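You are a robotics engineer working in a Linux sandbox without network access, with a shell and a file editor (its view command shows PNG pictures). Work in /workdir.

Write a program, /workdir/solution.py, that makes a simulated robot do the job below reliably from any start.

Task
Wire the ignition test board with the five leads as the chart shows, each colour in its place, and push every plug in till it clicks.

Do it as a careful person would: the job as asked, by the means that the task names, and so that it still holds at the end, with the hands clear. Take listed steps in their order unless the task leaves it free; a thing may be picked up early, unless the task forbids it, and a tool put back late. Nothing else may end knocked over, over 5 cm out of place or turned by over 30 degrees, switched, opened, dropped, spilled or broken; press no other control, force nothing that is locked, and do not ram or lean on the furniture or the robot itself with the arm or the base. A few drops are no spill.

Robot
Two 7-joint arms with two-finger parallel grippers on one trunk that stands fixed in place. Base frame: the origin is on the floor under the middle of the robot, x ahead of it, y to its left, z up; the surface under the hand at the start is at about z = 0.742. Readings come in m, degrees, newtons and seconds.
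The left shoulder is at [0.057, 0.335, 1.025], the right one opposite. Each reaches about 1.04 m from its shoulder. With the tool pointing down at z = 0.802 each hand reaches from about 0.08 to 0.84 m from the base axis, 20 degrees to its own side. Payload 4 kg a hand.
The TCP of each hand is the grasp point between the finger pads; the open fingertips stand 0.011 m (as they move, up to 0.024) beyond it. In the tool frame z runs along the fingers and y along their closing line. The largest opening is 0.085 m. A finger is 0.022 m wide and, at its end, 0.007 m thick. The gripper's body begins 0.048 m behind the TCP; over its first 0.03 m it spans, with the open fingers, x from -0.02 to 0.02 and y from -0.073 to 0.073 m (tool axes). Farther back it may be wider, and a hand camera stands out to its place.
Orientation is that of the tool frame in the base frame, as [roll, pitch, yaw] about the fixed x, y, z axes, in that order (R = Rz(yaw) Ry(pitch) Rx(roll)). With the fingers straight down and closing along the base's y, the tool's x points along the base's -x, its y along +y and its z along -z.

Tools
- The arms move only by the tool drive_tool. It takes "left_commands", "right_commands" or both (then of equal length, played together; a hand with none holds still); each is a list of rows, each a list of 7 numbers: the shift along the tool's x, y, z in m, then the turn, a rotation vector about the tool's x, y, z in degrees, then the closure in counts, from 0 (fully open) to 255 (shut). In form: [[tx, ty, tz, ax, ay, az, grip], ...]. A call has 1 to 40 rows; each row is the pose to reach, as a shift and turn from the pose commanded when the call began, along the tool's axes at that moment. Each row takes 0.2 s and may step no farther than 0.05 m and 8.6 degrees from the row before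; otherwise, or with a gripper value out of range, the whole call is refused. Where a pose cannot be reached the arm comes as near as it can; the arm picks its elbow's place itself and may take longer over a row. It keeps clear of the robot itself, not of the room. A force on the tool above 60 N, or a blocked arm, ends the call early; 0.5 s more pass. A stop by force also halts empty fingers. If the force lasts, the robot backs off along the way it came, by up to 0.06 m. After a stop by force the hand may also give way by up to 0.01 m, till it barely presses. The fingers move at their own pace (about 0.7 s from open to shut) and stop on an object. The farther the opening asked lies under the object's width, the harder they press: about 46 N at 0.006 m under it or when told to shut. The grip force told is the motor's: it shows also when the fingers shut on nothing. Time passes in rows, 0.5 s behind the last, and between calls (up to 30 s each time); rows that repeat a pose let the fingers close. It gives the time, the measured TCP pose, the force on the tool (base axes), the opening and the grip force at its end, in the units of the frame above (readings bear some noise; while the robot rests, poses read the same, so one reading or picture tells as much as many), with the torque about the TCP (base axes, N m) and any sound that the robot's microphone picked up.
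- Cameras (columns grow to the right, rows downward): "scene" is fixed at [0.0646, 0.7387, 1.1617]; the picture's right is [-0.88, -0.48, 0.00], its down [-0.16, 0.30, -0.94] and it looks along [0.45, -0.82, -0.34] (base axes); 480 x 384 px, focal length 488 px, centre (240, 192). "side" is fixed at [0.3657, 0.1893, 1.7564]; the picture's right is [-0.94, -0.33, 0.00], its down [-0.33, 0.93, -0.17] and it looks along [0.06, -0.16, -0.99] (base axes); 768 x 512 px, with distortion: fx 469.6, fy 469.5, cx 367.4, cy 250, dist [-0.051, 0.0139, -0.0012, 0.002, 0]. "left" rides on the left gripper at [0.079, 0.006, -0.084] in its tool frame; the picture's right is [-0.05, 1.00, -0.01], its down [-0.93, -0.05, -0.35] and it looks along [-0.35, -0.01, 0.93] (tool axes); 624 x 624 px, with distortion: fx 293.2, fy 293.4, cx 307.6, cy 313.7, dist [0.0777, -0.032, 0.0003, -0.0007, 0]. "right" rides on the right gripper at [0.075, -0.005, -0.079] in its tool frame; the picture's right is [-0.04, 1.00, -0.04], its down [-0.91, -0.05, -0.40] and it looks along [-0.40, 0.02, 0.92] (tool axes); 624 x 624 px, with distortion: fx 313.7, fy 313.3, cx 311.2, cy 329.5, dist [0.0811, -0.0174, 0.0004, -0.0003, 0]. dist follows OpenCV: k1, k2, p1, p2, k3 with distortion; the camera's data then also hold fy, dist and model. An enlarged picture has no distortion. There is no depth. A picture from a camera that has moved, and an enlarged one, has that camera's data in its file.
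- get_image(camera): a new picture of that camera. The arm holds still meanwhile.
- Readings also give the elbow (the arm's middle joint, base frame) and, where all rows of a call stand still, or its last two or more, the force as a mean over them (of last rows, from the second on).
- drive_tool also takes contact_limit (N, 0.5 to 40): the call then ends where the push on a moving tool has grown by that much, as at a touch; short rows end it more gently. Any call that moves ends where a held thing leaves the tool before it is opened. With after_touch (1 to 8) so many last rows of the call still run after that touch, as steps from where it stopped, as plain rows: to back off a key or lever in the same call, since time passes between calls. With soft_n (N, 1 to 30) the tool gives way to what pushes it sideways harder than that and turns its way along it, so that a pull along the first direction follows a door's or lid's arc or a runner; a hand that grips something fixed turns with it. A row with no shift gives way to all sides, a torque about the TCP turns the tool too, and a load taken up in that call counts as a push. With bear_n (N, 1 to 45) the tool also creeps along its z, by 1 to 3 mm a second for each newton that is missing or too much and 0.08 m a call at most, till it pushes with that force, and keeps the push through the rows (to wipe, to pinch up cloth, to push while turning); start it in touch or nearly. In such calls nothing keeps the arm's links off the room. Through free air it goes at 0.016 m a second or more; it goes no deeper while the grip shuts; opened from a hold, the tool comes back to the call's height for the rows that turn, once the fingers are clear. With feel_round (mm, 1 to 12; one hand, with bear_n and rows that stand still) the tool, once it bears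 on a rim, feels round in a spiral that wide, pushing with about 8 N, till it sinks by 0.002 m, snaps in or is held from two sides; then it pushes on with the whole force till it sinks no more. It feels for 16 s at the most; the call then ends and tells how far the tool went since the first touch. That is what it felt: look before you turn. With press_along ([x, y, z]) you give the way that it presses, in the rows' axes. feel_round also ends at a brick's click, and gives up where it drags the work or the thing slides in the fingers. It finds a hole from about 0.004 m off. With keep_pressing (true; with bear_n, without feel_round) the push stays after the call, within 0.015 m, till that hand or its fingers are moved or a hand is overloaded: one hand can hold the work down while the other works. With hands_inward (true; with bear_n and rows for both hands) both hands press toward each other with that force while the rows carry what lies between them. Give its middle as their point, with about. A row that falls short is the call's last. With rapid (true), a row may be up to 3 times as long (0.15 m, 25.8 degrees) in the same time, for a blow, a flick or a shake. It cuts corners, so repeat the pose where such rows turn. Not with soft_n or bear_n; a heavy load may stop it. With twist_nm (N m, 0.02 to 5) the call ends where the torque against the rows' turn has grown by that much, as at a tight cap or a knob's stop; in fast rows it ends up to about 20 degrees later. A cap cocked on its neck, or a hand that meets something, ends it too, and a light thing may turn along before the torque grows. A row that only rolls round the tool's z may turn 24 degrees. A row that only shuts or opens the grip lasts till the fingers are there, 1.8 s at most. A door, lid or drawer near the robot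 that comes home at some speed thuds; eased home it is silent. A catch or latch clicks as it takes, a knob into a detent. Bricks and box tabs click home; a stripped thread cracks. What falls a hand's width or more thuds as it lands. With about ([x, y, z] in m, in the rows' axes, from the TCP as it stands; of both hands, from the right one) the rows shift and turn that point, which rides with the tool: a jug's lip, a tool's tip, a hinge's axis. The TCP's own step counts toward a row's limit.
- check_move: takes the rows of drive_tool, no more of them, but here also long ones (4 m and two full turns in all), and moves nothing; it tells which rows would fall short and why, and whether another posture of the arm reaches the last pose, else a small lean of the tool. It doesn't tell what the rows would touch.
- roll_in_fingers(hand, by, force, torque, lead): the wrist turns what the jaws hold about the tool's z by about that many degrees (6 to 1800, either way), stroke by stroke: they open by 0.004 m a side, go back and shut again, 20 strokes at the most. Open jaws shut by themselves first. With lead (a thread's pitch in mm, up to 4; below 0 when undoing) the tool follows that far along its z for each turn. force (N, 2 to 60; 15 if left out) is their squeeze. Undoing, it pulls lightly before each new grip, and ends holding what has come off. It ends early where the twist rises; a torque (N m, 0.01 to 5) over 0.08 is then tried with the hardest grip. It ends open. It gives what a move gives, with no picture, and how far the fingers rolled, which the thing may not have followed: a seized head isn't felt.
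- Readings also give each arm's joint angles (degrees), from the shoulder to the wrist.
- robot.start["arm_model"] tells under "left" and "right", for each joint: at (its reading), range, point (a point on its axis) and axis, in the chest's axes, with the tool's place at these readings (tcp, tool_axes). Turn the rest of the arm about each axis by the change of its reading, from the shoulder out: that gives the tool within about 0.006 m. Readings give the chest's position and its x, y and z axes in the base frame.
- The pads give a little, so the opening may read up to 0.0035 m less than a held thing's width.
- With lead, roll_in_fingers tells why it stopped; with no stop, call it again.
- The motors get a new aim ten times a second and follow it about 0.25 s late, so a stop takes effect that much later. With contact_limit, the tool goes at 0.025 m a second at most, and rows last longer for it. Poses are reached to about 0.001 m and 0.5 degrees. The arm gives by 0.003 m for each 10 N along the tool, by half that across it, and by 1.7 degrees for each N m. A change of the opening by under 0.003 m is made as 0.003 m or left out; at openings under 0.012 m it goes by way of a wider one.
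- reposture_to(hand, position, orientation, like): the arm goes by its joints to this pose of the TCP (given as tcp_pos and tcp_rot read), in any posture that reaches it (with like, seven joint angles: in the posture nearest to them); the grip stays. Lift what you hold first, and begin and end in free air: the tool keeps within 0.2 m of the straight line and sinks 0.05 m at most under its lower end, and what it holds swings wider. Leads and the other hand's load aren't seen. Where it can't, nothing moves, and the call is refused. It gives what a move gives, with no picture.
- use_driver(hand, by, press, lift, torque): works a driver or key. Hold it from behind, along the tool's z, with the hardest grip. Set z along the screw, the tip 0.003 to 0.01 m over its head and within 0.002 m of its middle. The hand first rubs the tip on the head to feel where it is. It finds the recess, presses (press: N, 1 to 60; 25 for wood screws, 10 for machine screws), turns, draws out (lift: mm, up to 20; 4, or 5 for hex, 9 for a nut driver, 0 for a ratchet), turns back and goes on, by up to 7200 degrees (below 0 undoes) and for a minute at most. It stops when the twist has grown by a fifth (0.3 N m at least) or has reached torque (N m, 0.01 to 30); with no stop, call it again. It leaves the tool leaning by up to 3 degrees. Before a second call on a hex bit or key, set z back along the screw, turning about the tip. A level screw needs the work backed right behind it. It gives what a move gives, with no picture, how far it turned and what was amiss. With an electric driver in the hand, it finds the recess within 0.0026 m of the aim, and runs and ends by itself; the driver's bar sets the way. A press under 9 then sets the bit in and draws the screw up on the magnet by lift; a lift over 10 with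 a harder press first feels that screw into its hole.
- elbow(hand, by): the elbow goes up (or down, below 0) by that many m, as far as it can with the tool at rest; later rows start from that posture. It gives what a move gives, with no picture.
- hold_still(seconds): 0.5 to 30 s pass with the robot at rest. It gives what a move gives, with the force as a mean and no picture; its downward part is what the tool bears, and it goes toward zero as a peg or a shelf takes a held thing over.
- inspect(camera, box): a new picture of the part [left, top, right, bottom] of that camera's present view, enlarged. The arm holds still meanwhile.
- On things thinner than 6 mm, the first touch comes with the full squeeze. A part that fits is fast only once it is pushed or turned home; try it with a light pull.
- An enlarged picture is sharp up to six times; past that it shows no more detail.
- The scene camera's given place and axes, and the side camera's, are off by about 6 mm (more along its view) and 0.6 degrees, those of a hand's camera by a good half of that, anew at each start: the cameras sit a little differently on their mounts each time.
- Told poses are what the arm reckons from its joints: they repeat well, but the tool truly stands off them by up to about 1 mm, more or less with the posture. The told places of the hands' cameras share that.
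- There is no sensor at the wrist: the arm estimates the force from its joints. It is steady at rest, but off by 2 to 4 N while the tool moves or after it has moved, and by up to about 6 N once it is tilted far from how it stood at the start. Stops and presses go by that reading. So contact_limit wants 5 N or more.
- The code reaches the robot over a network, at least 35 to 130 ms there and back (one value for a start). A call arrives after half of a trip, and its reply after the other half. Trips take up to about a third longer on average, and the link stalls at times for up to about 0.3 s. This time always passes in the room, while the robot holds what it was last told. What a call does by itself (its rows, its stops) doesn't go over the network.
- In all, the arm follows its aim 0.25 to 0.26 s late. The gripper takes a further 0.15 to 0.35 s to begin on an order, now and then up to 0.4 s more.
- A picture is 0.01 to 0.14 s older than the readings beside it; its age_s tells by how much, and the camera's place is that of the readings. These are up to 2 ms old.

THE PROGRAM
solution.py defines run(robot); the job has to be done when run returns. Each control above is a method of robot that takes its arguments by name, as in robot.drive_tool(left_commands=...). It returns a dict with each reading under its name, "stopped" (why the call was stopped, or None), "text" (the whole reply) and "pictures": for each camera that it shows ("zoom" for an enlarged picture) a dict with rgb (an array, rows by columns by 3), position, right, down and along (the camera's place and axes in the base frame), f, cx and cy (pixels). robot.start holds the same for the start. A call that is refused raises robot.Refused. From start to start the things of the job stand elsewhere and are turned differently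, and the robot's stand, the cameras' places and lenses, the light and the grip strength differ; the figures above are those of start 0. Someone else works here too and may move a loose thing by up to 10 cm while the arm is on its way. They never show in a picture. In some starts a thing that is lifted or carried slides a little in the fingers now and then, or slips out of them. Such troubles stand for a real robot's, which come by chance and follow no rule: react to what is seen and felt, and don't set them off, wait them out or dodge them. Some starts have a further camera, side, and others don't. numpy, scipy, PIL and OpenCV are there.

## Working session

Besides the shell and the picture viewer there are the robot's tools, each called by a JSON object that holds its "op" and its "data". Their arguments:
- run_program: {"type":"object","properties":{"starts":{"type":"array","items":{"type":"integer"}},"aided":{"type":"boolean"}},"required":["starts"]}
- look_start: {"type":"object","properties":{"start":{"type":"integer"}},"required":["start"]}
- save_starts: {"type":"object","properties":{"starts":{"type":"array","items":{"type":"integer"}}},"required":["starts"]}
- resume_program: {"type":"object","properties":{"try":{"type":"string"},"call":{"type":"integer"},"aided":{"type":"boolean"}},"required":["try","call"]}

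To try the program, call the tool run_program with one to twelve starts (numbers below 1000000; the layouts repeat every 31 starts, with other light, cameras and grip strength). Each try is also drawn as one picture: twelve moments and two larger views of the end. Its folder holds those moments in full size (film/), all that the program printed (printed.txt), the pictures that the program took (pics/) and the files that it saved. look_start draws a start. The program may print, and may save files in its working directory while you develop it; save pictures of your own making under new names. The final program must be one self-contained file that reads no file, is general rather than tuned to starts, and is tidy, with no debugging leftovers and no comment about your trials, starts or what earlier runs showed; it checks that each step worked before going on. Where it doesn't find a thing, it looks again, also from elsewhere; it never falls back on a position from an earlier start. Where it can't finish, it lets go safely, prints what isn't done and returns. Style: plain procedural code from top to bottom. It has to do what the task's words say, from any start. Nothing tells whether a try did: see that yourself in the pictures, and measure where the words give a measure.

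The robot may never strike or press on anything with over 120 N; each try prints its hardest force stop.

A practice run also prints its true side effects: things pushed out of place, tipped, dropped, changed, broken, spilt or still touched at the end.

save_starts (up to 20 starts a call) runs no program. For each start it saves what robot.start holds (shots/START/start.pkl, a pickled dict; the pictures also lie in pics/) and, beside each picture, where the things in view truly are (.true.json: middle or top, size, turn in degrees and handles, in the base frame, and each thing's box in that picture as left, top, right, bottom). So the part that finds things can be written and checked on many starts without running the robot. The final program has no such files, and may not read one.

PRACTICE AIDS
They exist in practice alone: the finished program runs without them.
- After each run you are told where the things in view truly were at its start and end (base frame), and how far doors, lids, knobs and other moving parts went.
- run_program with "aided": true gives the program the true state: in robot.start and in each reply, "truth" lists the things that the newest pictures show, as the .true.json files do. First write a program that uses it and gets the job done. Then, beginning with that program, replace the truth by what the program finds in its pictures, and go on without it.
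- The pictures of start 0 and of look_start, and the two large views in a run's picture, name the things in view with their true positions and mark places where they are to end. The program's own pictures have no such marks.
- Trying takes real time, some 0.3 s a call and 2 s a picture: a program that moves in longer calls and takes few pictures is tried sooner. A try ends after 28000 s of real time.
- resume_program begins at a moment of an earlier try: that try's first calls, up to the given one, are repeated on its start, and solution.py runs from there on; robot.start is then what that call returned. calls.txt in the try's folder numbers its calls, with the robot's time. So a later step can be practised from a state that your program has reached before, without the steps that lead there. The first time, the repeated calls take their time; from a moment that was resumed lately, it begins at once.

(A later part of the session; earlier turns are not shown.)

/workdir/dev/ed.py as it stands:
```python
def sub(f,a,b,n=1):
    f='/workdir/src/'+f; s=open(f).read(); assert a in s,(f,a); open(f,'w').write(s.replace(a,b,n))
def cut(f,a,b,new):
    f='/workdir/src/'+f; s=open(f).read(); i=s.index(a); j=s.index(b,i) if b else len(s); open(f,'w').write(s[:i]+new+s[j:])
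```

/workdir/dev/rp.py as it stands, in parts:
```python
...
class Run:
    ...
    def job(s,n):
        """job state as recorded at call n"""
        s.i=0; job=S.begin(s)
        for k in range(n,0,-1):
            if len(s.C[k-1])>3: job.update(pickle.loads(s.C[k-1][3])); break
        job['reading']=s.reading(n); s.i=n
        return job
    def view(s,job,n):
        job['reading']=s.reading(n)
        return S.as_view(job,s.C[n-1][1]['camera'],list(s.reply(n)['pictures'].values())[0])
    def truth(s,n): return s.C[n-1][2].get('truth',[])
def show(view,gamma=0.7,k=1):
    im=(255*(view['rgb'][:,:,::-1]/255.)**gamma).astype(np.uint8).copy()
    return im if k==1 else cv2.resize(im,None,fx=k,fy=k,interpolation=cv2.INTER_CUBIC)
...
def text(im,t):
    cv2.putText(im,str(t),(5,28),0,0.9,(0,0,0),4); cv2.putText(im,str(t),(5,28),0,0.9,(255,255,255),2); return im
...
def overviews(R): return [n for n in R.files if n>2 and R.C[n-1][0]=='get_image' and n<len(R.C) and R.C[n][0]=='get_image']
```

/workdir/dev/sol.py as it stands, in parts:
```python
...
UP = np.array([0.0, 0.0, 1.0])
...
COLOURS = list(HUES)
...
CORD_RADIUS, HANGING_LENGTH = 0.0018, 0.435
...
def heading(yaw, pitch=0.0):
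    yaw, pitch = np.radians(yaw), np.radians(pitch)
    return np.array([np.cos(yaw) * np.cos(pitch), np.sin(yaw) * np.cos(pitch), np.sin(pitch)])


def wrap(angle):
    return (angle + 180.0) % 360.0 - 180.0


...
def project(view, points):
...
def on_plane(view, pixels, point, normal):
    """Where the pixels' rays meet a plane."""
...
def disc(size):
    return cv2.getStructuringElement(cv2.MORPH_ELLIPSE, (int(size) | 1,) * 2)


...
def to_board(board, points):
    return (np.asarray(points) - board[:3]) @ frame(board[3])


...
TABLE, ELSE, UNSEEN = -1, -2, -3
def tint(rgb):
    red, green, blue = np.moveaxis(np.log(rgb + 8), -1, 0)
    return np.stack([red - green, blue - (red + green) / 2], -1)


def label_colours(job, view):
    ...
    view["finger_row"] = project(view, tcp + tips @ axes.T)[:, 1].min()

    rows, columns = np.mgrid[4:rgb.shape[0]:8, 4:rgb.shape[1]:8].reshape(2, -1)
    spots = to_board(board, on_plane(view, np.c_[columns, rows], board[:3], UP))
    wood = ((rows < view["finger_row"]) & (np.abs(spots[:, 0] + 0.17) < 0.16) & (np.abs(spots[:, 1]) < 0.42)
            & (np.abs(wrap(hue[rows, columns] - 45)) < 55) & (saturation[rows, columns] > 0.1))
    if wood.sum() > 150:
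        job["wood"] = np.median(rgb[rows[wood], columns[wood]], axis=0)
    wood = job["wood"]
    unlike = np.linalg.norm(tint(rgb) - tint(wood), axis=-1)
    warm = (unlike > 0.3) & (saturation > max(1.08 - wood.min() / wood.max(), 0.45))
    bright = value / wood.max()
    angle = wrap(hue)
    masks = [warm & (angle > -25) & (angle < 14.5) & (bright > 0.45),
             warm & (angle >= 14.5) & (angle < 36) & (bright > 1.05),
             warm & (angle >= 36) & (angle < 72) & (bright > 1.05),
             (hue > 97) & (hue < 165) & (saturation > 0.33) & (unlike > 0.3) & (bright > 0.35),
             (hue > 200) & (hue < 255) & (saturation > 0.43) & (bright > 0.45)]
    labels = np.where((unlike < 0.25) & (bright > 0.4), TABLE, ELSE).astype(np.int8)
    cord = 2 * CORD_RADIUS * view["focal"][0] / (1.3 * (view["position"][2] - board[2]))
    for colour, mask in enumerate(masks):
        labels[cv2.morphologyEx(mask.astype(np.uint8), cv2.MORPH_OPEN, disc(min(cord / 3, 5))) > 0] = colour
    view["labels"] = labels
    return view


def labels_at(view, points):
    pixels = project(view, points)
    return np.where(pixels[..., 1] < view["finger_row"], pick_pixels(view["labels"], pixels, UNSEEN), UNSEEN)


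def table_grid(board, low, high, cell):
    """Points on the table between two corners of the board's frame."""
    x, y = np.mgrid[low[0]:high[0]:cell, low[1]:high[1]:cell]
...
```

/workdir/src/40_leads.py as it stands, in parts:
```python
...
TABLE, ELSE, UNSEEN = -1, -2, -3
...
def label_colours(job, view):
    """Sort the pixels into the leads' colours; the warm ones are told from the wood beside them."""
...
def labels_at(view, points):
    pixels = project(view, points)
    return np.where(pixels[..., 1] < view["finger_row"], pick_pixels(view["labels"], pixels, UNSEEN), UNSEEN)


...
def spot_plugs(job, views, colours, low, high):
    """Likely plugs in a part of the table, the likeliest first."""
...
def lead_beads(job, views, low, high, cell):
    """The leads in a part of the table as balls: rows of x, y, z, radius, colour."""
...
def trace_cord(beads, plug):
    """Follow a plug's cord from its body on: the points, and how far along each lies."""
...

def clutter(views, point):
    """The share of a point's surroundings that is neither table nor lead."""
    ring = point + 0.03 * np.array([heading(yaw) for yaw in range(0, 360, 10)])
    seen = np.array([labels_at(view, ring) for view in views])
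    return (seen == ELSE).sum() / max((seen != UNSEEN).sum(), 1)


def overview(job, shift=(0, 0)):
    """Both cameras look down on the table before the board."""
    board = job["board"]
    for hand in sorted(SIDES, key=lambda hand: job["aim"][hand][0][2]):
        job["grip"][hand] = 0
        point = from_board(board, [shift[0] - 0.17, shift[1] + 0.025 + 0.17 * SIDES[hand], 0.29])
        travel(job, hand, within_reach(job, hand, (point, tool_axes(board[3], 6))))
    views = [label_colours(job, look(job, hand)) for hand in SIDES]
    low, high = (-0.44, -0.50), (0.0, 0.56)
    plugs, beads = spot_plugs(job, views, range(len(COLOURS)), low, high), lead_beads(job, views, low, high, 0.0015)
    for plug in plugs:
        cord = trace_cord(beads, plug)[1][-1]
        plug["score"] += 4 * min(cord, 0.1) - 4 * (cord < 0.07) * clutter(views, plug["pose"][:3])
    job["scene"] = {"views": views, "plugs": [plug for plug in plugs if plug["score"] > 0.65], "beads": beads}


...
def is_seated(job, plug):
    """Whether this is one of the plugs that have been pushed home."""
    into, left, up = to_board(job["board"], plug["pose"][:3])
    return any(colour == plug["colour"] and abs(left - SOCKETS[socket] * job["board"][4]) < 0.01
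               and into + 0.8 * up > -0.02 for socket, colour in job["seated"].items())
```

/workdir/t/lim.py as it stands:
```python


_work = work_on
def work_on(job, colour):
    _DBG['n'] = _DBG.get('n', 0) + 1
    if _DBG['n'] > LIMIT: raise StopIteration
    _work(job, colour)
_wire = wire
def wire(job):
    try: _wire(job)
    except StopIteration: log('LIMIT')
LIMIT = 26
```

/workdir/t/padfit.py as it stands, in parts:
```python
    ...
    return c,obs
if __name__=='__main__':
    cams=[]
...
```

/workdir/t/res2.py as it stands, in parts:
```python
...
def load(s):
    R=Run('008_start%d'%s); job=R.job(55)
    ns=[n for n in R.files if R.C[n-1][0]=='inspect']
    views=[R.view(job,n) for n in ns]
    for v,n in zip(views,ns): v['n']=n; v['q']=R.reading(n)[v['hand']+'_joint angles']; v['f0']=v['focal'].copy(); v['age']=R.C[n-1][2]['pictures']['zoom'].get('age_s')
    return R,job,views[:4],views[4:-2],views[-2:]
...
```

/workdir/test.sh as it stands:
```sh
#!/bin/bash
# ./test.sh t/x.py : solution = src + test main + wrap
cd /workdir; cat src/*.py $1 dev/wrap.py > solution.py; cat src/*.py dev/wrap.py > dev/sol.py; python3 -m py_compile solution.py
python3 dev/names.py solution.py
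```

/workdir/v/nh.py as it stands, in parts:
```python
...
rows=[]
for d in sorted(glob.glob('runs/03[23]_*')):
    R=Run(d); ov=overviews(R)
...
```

View /workdir/v/a.png

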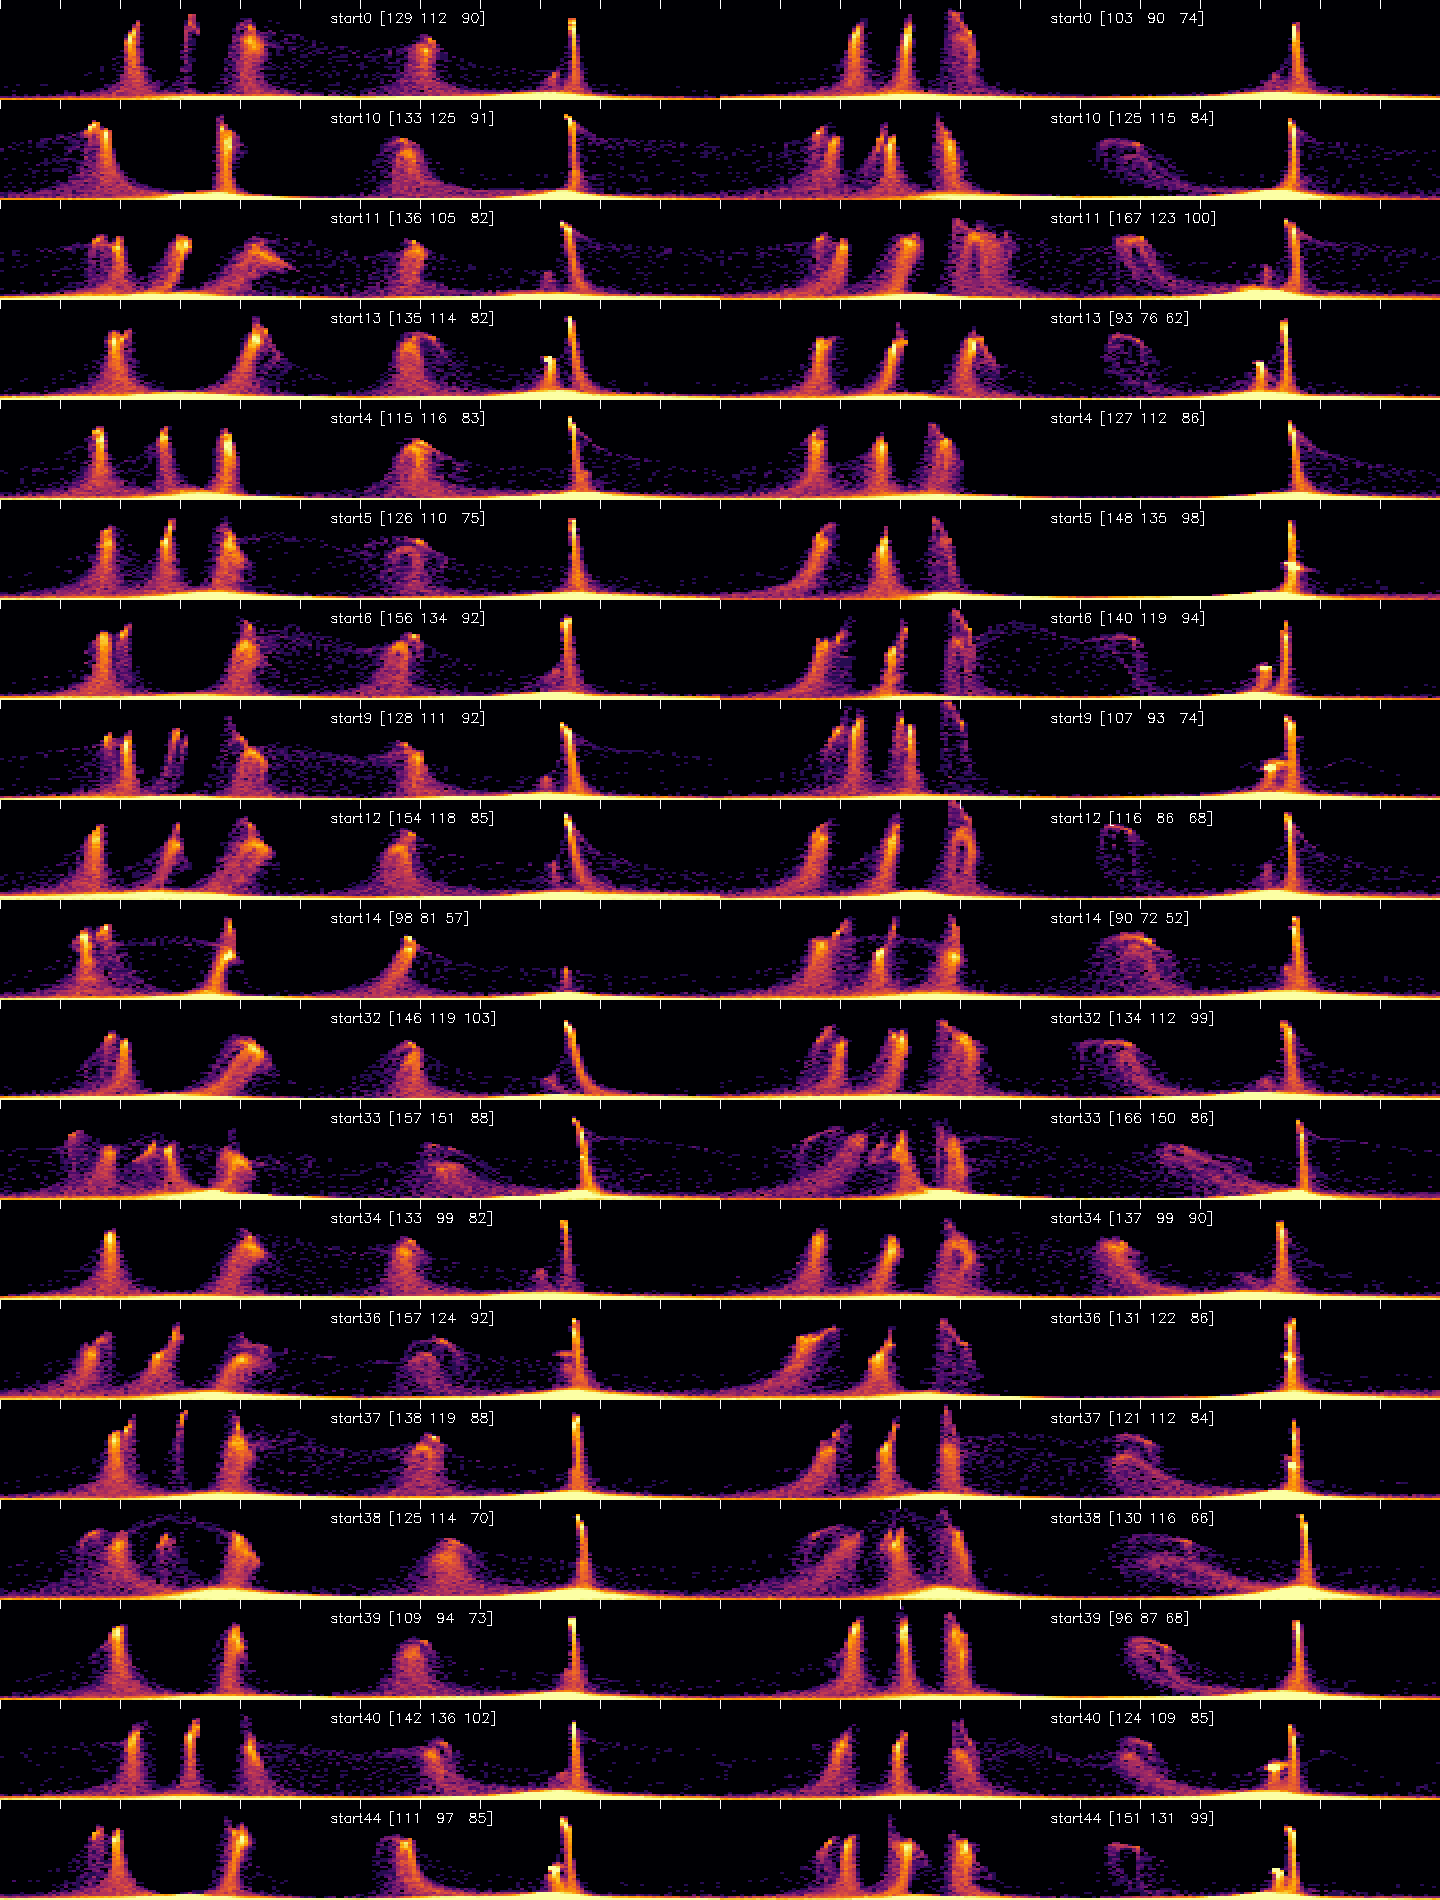

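```bash
cd /workdir && nproc && cp -r src dev/src_v5 && cp dev/sol.py dev/sol_v5.py && cat dev/ed.py && python3 - <<'E'
import sys; sys.path.insert(0,'dev')
from ed import *
cut('src/40_leads.py','''    wood = job["wood"]
    unlike =''','''def labels_at''','''    wood = job["wood"]
    cord = 2 * CORD_RADIUS * view["focal"][0] / (1.3 * (view["position"][2] - board[2]))

    # Against the wood as white, a thin cord keeps its hue however much it is blurred into the table.
    angle, vivid, _ = np.moveaxis(cv2.cvtColor((rgb / wood).astype(np.float32), cv2.COLOR_RGB2HSV), -1, 0)
    angle, bright = wrap(angle), value / wood.max()
    strong = (vivid > 0.25) & (vivid > 0.55 * cv2.dilate(vivid, disc(min(cord, 9)))) & (bright > 0.35)
    thin = cv2.morphologyEx(vivid, cv2.MORPH_TOPHAT, disc(min(3 * cord, 15))) > 0.3
    counts = ndimage.gaussian_filter1d(np.histogram(angle[strong], 60, (0, 60))[0] * 1.0, 3)
    low, high = 8 + counts[8:20].argmin(), 38 + counts[38:48].argmin()
    masks = [(angle > -35) & (angle < low) & (bright > 0.45),
             (angle >= low) & (angle < high) & (bright > 1.0),
             (angle >= high) & (angle < 95) & (bright > 1.0),
             (np.abs(wrap(angle - 153)) < 35) & (saturation > 0.25),
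             (np.abs(wrap(angle - 230)) < 15) & (hue > 190) & (saturation > np.where(thin, 0.15, 0.43)) & (bright > 0.45)]
    unlike = np.linalg.norm(tint(rgb) - tint(wood), axis=-1)
    labels = np.where((unlike < 0.25) & (bright > 0.4), TABLE, ELSE).astype(np.int8)
    for colour, mask in enumerate(masks):
        mask = cv2.morphologyEx((mask & strong).astype(np.uint8), cv2.MORPH_OPEN, disc(min(cord / 3, 5)))
        labels[mask > 0] = colour
    view["labels"] = labels
    return view


''')
E
./test.sh t/lim.py; python3 - <<'E'
import sys; sys.path.insert(0,'/workdir/dev')
import os; os.chdir('/workdir')
from rp import *
for d in ('033_start33','033_start38'):
    print(overviews(Run(d)))
E
sed -n 1,50p src/40_leads.py | tail -5
```

```text
2
def sub(f,a,b,n=1):
    f='/workdir/src/'+f; s=open(f).read(); assert a in s,(f,a); open(f,'w').write(s.replace(a,b,n))
def cut(f,a,b,new):
    f='/workdir/src/'+f; s=open(f).read(); i=s.index(a); j=s.index(b,i) if b else len(s); open(f,'w').write(s[:i]+new+s[j:])
[39, 57, 112, 145, 204, 219, 276, 284, 292, 300, 331, 386, 439, 497, 553, 608, 623, 638, 656, 674, 692, 698, 713, 745, 760, 775, 790, 805]
[41, 59, 118, 173, 228, 292, 349, 380, 441, 495, 555, 611, 648, 707, 730, 759, 765, 794, 826, 856, 894, 926, 962, 984, 1014, 1043, 1072, 1096]
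    view["labels"] = labels
    return view


def labels_at(view, points):Traceback (most recent call last):
  File "<stdin>", line 3, in <module>
  File "/workdir/dev/ed.py", line 4, in cut
    f='/workdir/src/'+f; s=open(f).read(); i=s.index(a); j=s.index(b,i) if b else len(s); open(f,'w').write(s[:i]+new+s[j:])
                           ~~~~^^^
FileNotFoundError: [Errno 2] No such file or directory: '/workdir/src/src/40_leads.py'
```

```bash
cd /workdir && python3 - <<'E'
import sys; sys.path.insert(0,'dev')
from ed import *
cut('40_leads.py','''    wood = job["wood"]
    unlike =''','''def labels_at''','''    wood = job["wood"]
    cord = 2 * CORD_RADIUS * view["focal"][0] / (1.3 * (view["position"][2] - board[2]))

    # Against the wood as white, a thin cord keeps its hue however much it is blurred into the table.
    angle, vivid, _ = np.moveaxis(cv2.cvtColor((rgb / wood).astype(np.float32), cv2.COLOR_RGB2HSV), -1, 0)
    angle, bright = wrap(angle), value / wood.max()
    strong = (vivid > 0.25) & (vivid > 0.55 * cv2.dilate(vivid, disc(min(cord, 9)))) & (bright > 0.35)
    thin = cv2.morphologyEx(vivid, cv2.MORPH_TOPHAT, disc(min(3 * cord, 15))) > 0.3
    counts = ndimage.gaussian_filter1d(np.histogram(angle[strong], 60, (0, 60))[0] * 1.0, 3)
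    low, high = 8 + counts[8:20].argmin(), 38 + counts[38:48].argmin()
    masks = [(angle > -35) & (angle < low) & (bright > 0.45),
             (angle >= low) & (angle < high) & (bright > 1.0),
             (angle >= high) & (angle < 95) & (bright > 1.0),
             (np.abs(wrap(angle - 153)) < 35) & (saturation > 0.25),
             (np.abs(wrap(angle - 230)) < 15) & (hue > 190) & (saturation > np.where(thin, 0.15, 0.43)) & (bright > 0.45)]
    unlike = np.linalg.norm(tint(rgb) - tint(wood), axis=-1)
    labels = np.where((unlike < 0.25) & (bright > 0.4), TABLE, ELSE).astype(np.int8)
    for colour, mask in enumerate(masks):
        mask = cv2.morphologyEx((mask & strong).astype(np.uint8), cv2.MORPH_OPEN, disc(min(cord / 3, 5)))
        labels[mask > 0] = colour
    view["labels"] = labels
    return view


''')
E
./test.sh t/lim.py; ls dev/sol_v5.py dev/src_v5
cat > v/lab2.py <<'E'
import sys; sys.path.insert(0,'dev')
from rp import *
import sol_v5 as O
PAL={0:(0,0,255),1:(0,140,255),2:(0,255,255),3:(0,200,0),4:(255,60,0),-1:(120,140,150),-2:(30,30,30)}
ims=[]
for a in sys.argv[1:]:
    d,n=a.split(':'); n=int(n); R=Run(d); job=R.job(n); col=[]
    for M in (O,S):
        v=M.label_colours(job,R.view(job,n)); im=show(v); lab=np.zeros_like(im)
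        for k,c in PAL.items(): lab[v['labels']==k]=c
        col.append(lab)
    H=380 if R.C[n-1][0]=='get_image' else im.shape[0]
    ims.append(np.vstack([cv2.resize(x[:H],(624,380) if H==380 else (380,380),interpolation=cv2.INTER_AREA) for x in [text(im,a[9:])]+col]))
cv2.imwrite('v/a.png',np.hstack(ims))
E
python3 v/lab2.py 033_start33:608 033_start33:609 033_start38:731
```

```text
dev/sol_v5.py

dev/src_v5:
00_head.py
10_motion.py
20_camera.py
30_board.py
40_leads.py
50_grip.py
60_insert.py
90_main.py
```

View /workdir/v/a.png

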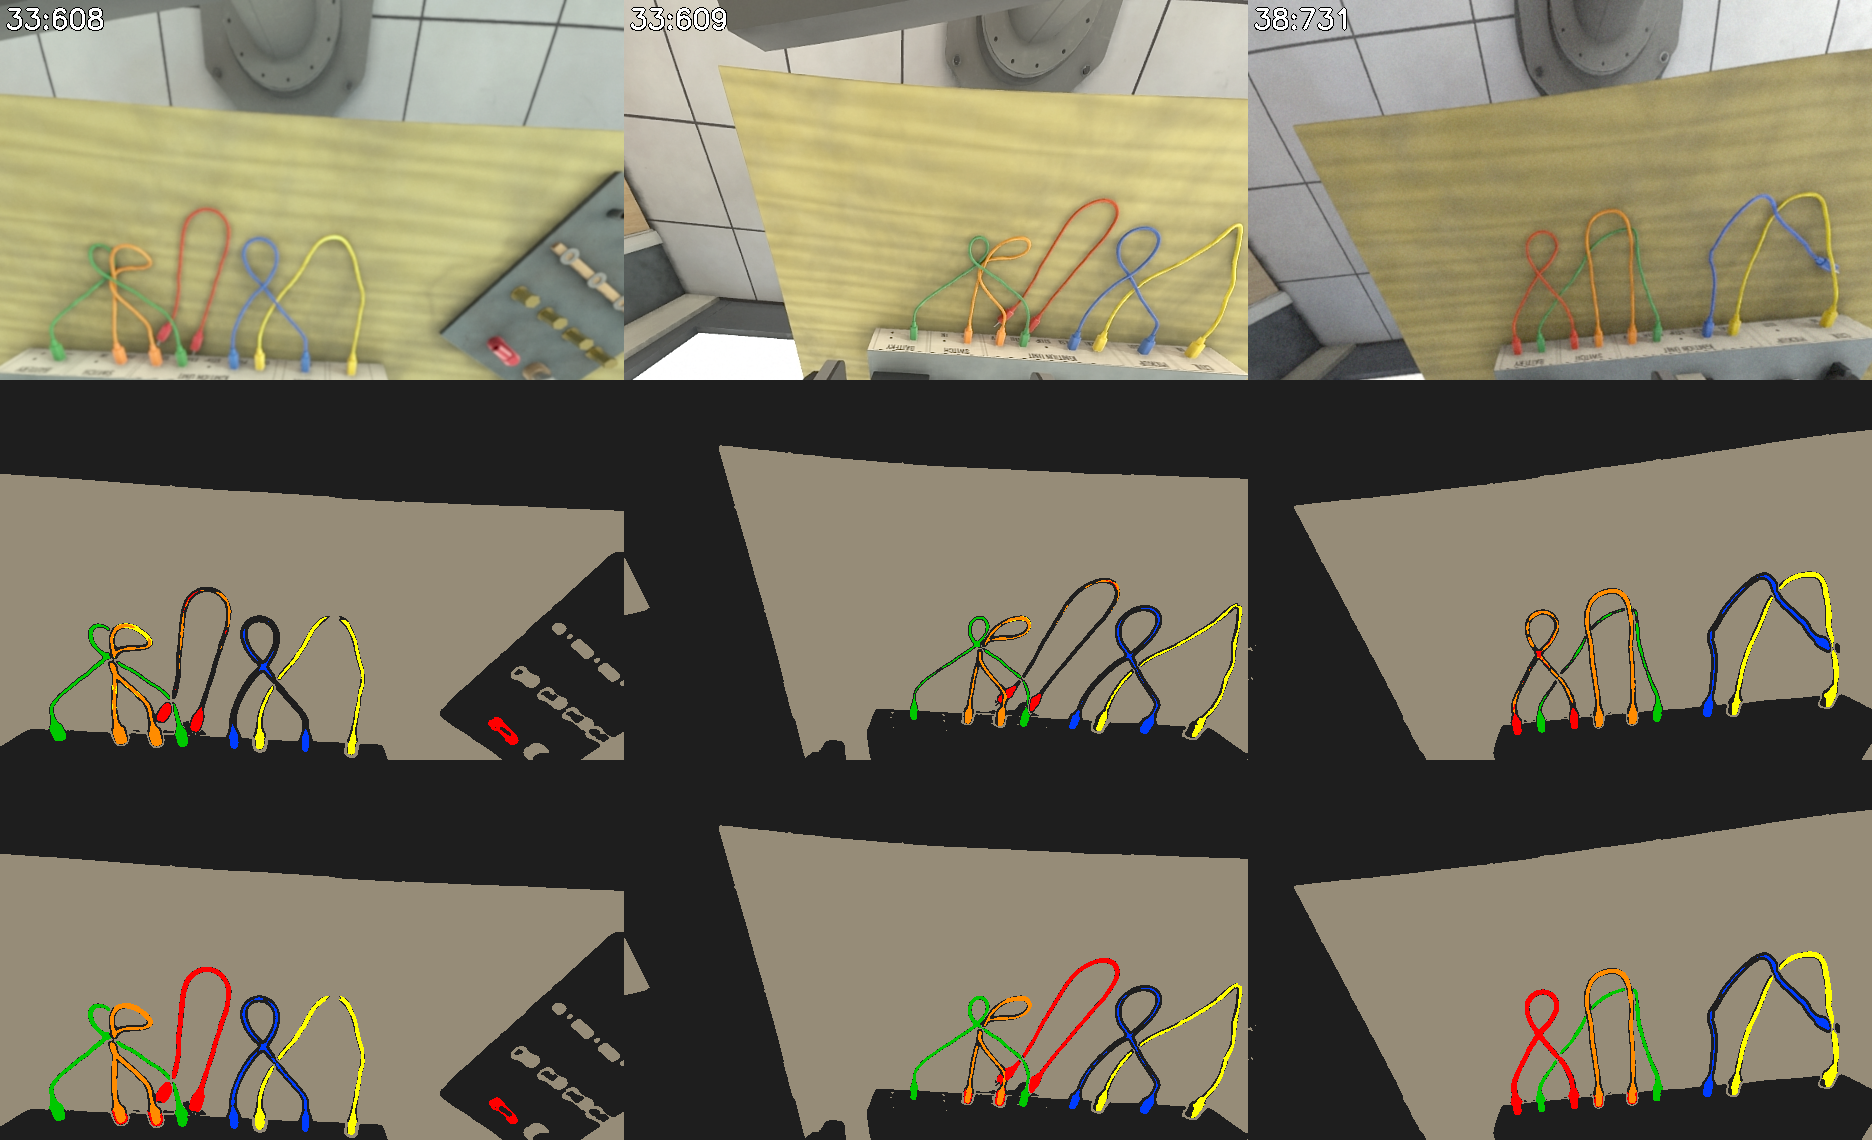

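```bash
cd /workdir && python3 - <<'E'
import sys; sys.path.insert(0,'dev')
from ed import *
cut('40_leads.py','''    angle, vivid, _ =''','''    unlike = np''','''    angle, vivid, top = np.moveaxis(cv2.cvtColor((rgb / wood).astype(np.float32), cv2.COLOR_RGB2HSV), -1, 0)
    angle, bright, near = wrap(angle), value / wood.max(), disc(min(cord + 2, 9))
    strong = (vivid > 0.25) & ((vivid * top > 0.5 * cv2.dilate(vivid * top, near)) | (vivid > 0.8 * cv2.dilate(vivid, near)))
    thin = cv2.morphologyEx(vivid, cv2.MORPH_TOPHAT, disc(min(3 * cord + 2, 15))) > 0.3
    counts = ndimage.gaussian_filter1d(np.histogram(angle[strong], 60, (0, 60))[0] * 1.0, 3)
    low, high = 8 + counts[8:20].argmin(), 38 + counts[38:48].argmin()
    red = (angle > -35) & (angle < low) & ((wrap(hue) < 14) | (rgb[..., 1] < 0.8 * wood[1]))
    masks = [red & (bright > 0.45),
             ~red & (angle > 0) & (angle < high) & (bright > 1.0),
             (angle >= high) & (angle < 95) & (bright > 1.0),
             (np.abs(wrap(angle - 153)) < 35) & (saturation > 0.25) & (bright > 0.35),
             (np.abs(wrap(angle - 230)) < 15) & (hue > 190) & (saturation > np.where(thin, 0.15, 0.43)) & (bright > 0.45)]
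''')
cut('40_leads.py','def clutter','def overview','''def clutter(job, views, point):
    """The share of a point's surroundings before the board that is neither table nor lead."""
    ring = np.array([point + radius * heading(yaw) for yaw in range(0, 360, 10) for radius in (0.025, 0.035)])
    seen = []
    for view in views:
        before = to_board(job["board"], on_plane(view, project(view, ring), job["board"][:3], UP))[:, 0] < -0.005
        seen += list(labels_at(view, ring[before]))
    return seen.count(ELSE) / max(len(seen) - seen.count(UNSEEN), 20)


''')
sub('40_leads.py','clutter(views, plug["pose"][:3])','clutter(job, views, plug["pose"][:3])')
E
./test.sh t/lim.py
cat > v/ev.py <<'E'
import sys; sys.path.insert(0,'dev')
from rp import *
import sol_v5 as O, time
from multiprocessing import Pool
cv2.setNumThreads(1)
def one(d):
    R=Run(d); out=[]
    for n in overviews(R)[::STEP]:
        T={}
        for k in (n,n+1):
            for t in R.truth(k):
                if t['name'].endswith(' plug') and t['name'].split()[0] in S.COLOURS: T[(t['name'],tuple(np.round(t['centre'],2)))]=t
        TT=[]
        for t in T.values():
            if not any(u['name']==t['name'] and np.linalg.norm(np.subtract(u['centre'],t['centre']))<0.006 for u in TT): TT.append(t)
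        rec={'d':d,'n':n}
        for name,M in MODS:
            job=R.job(n); b=job['board']; t0=time.time()
            views=[M.label_colours(job,R.view(job,k)) for k in (n,n+1)]
            low, high = (-0.44, -0.50), (0.0, 0.56)
            plugs,beads=M.spot_plugs(job,views,range(5),low,high),M.lead_beads(job,views,low,high,0.0015)
            for p in plugs:
                p['cord']=M.trace_cord(beads,p)[1][-1]; p['clutter']=S.clutter(job,views,p['pose'][:3]); p['seated']=M.is_seated(job,p); p['loc']=S.to_board(b,p['pose'][:3])
                ds=[np.linalg.norm(np.subtract(t['centre'][:2],p['pose'][:2])) if t['name'].split()[0]==S.COLOURS[p['colour']] else 9 for t in TT]
                p['true']=int(np.argmin(ds)) if ds and min(ds)<0.016 else -1
            rec[name]=plugs; rec[name+'_t']=time.time()-t0
        rec['T']=[dict(t,loc=S.to_board(b,t['centre']),colour=S.COLOURS.index(t['name'].split()[0])) for t in TT]; rec['seated']=job['seated']
        for t in rec['T']: t['seated']=S.is_seated(job,{'colour':t['colour'],'pose':np.array(t['centre'])})
        out.append(rec)
    return out
STEP=int(sys.argv[1]); MODS=[('new',S)]+([('old',O)] if len(sys.argv)>2 else [])
if __name__=='__main__':
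    with Pool(2) as p: res=sum(p.map(one,sorted(glob.glob('runs/03[23]_*')),1),[])
    pickle.dump(res,open('v/ev.pkl','wb')); print(len(res))
E
time OMP_NUM_THREADS=1 timeout 570 python3 v/ev.py 2 old
```

```text
172
real	7m40.201s
user	14m50.645s
sys	0m16.894s
```

```bash
cd /workdir && cat > v/ev2.py <<'E'
import pickle,numpy as np,sys
np.set_printoptions(precision=3,suppress=True)
res=pickle.load(open('v/ev.pkl','rb'))
def old(p): return p['score']+4*min(p['cord'],.1)-4*(p['cord']<.07)*p['clutter']
def new(p): return p['score']+4*min(p['cord'],.1)-9*(p['clutter']>0.45)
for name,f in (('old',old),('new',new)):
    if name not in res[0]: continue
    tot=hit=false=0; L=[]
    for r in res:
        for c in range(5):
            k=2-list(r['seated'].values()).count(c)
            T=[i for i,t in enumerate(r['T']) if t['colour']==c and not t['seated']]
            if len(T)>k: continue
            P=sorted([p for p in r[name] if p['colour']==c and not p['seated'] and f(p)>0.65],key=lambda p:-f(p))[:k]
            tot+=len(T); hit+=len({p['true'] for p in P}&set(T))
            for p in P:
                if p['true']<0: false+=1; L.append('F %s %d c%d %s s%.2f cord%.3f cl%.2f'%(r['d'][9:],r['n'],c,p['loc'],p['score'],p['cord'],p['clutter']))
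            for i in set(T)-{p['true'] for p in P}:
                L.append('M %s %d c%d %s %s'%(r['d'][9:],r['n'],c,r['T'][i]['loc'],[(round(p['score'],2),round(p['cord'],3),round(p['clutter'],2)) for p in r[name] if p['true']==i]))
    print(name,tot,hit,false,np.mean([r[name+'_t'] for r in res]))
    if name=='new': print('\n'.join(x.replace('np.float64','') for x in L))
P=[p for r in res for p in r['new'] if not p['seated']]
for lab,Q in (('true',[p for p in P if p['true']>=0]),('false',[p for p in P if p['true']<0])):
    print(lab,len(Q),'clutter',np.histogram([p['clutter'] for p in Q],10,(0,1.001))[0],'cord',np.histogram([min(p['cord'],.099) for p in Q],10,(0,.1))[0],'score',np.histogram([p['score'] for p in Q],10,(.5,1.5))[0])
E
python3 v/ev2.py
```

```text
old 884 816 40 2.586873804413995
new 884 840 25 2.680650812248851
F start0 202 c3 [-0.062  0.25   0.038] s1.16 cord0.414 cl0.07
M start0 202 c3 [-0.074  0.279  0.006] [((1.15), (0.179), 0.04), ((0.7), (0.023), 0.11)]
F start0 286 c3 [-0.058  0.248  0.03 ] s1.18 cord0.076 cl0.08
M start0 286 c3 [-0.074  0.279  0.006] [((1.16), (0.06), 0.04), ((1.06), (0.18), 0.08), ((0.77), (0.023), 0.1)]
M start0 359 c3 [-0.074  0.279  0.006] [((1.16), (0.422), 0.06), ((0.76), (0.023), 0.11)]
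F start0 446 c3 [-0.06   0.25   0.038] s1.18 cord0.174 cl0.06
M start0 446 c3 [-0.073  0.28   0.006] [((1.17), (0.207), 0.04), ((1.05), (0.199), 0.04)]
F start0 633 c3 [-0.062  0.248  0.038] s1.17 cord0.119 cl0.08
M start0 633 c3 [-0.074  0.279  0.006] [((1.16), (0.138), 0.04), ((0.71), (0.023), 0.07)]
M start10 531 c3 [-0.152  0.217  0.006] [((1.18), (0.386), 0.11), ((0.8), (0.388), 0.11)]
M start11 117 c3 [-0.097  0.234  0.006] [((0.79), (0.186), 0.07), ((0.63), (0.431), 0.04)]
M start11 228 c3 [-0.098  0.232  0.006] [((1.06), (0.156), 0.06), ((0.88), (0.154), 0.03), ((0.62), (0.032), 0.07)]
M start11 308 c3 [-0.097  0.233  0.006] [((1.07), (0.161), 0.1), ((0.93), (0.023), 0.08)]
M start11 555 c3 [-0.103  0.261  0.006] [((1.39), (0.068), 0.06), ((1.28), (0.057), 0.03)]
M start13 117 c3 [-0.037  0.229  0.006] [((1.39), (0.027), 0.04)]
M start13 236 c3 [-0.036  0.229  0.006] [((1.24), (0.407), 0.04)]
M start13 356 c0 [-0.067  0.004  0.006] []
M start4 351 c4 [-0.079 -0.089  0.006] []
F start4 464 c0 [-0.178 -0.046  0.006] s0.69 cord0.265 cl0.06
M start4 464 c0 [-0.027  0.008  0.006] [((0.6), (0.388), 0.15)]
M start6 405 c1 [-0.121 -0.129  0.006] [((1.21), (0.023), 0.04)]
M start6 608 c4 [-0.073 -0.037  0.006] []
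M start9 771 c0 [-0.093 -0.156  0.005] [((1.23), (0.386), 0.01), ((1.17), (0.081), 0.03), ((0.86), (0.41), 0.1)]
F start12 226 c3 [-0.062  0.316  0.036] s1.32 cord0.408 cl0.01
M start12 226 c3 [-0.093  0.258  0.005] [((1.29), (0.393), 0.09)]
F start12 338 c3 [-0.062  0.316  0.036] s1.30 cord0.396 cl0.01
M start12 338 c3 [-0.093  0.257  0.005] [((1.28), (0.023), 0.07)]
F start12 454 c3 [-0.064  0.316  0.036] s1.32 cord0.407 cl0.01
M start12 454 c3 [-0.094  0.257  0.005] []
F start12 524 c3 [-0.062  0.316  0.036] s1.32 cord0.403 cl0.01
M start12 524 c3 [-0.094  0.257  0.005] [((1.28), (0.376), 0.08)]
F start14 41 c1 [-0.016 -0.314  0.031] s1.34 cord0.408 cl0.04
M start14 41 c1 [ 0.011 -0.327  0.005] []
F start14 117 c1 [-0.012 -0.318  0.024] s1.35 cord0.408 cl0.00
M start14 117 c1 [ 0.011 -0.328  0.005] []
F start14 239 c0 [-0.108 -0.058  0.031] s1.24 cord0.177 cl0.08
M start14 239 c0 [-0.091 -0.055  0.005] [((1.22), (0.416), 0.12)]
F start14 239 c1 [-0.012 -0.318  0.024] s1.35 cord0.399 cl0.04
M start14 239 c1 [ 0.012 -0.327  0.005] []
F start14 408 c1 [-0.012 -0.318  0.024] s1.35 cord0.401 cl0.04
M start14 408 c1 [ 0.013 -0.327  0.005] []
F start14 494 c1 [-0.016 -0.314  0.031] s1.34 cord0.388 cl0.00
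M start14 494 c1 [ 0.013 -0.327  0.005] []
F start34 458 c1 [-0.102 -0.21   0.037] s1.10 cord0.170 cl0.04
M start34 458 c1 [-0.107 -0.18   0.006] [((0.97), (0.403), 0.14)]
F start34 657 c1 [-0.236 -0.23   0.011] s0.86 cord0.166 cl0.01
M start34 657 c1 [-0.108 -0.179  0.006] [((0.9), (0.023), 0.1)]
M start36 553 c3 [-0.316  0.283  0.006] [((1.39), (0.088), 0.01), ((1.25), (0.023), 0.01)]
F start38 555 c4 [-0.16  -0.11   0.006] s0.67 cord0.399 cl0.23
M start38 555 c4 [-0.135 -0.109  0.005] []
M start38 730 c4 [-0.091  0.245  0.005] []
M start38 826 c4 [-0.094  0.252  0.005] []
M start38 1072 c4 [-0.129  0.233  0.005] []
M start40 464 c0 [-0.129  0.115  0.005] [((0.99), (0.034), 0.12)]
F start40 604 c0 [-0.15   0.096  0.006] s1.17 cord0.027 cl0.17
M start40 604 c0 [-0.129  0.114  0.005] []
F start40 604 c2 [-0.084  0.218  0.028] s0.77 cord0.090 cl0.01
M start40 604 c2 [-0.102  0.054  0.011] [((1.01), (0.023), 0.04)]
F start40 634 c0 [-0.142  0.102  0.01 ] s1.16 cord0.390 cl0.21
F start40 634 c0 [-0.19   0.078  0.006] s0.89 cord0.349 cl0.05
M start40 634 c0 [-0.124  0.1    0.005] [((0.77), (0.392), 0.22)]
M start40 634 c0 [-0.129  0.114  0.005] []
F start40 634 c2 [-0.078  0.226  0.028] s0.85 cord0.190 cl0.01
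M start40 634 c2 [-0.102  0.054  0.011] [((0.99), (0.023), 0.07)]
F start40 701 c0 [-0.09  -0.182  0.028] s1.26 cord0.382 cl0.01
M start40 701 c0 [-0.07  -0.178  0.005] []
F start40 746 c0 [-0.094 -0.178  0.028] s1.27 cord0.391 cl0.05
M start40 746 c0 [-0.07  -0.178  0.005] [((0.99), (0.39), 0.04)]
M start44 116 c3 [-0.041  0.232  0.005] [((1.29), (0.023), 0.04), ((0.73), (0.404), 0.05)]
true 1058 clutter [955  95   6   1   1   0   0   0   0   0] cord [  0   0  38   7  16  11   6   9   8 963] score [  0  23  30  33  35  35  65 136 701   0]
false 2196 clutter [1772  141    9   28   39   11    6   77   52   61] cord [   0    0  259  144  257  125  107   94   67 1143] score [  0 405 514 485 378 168 117  85  44   0]
```

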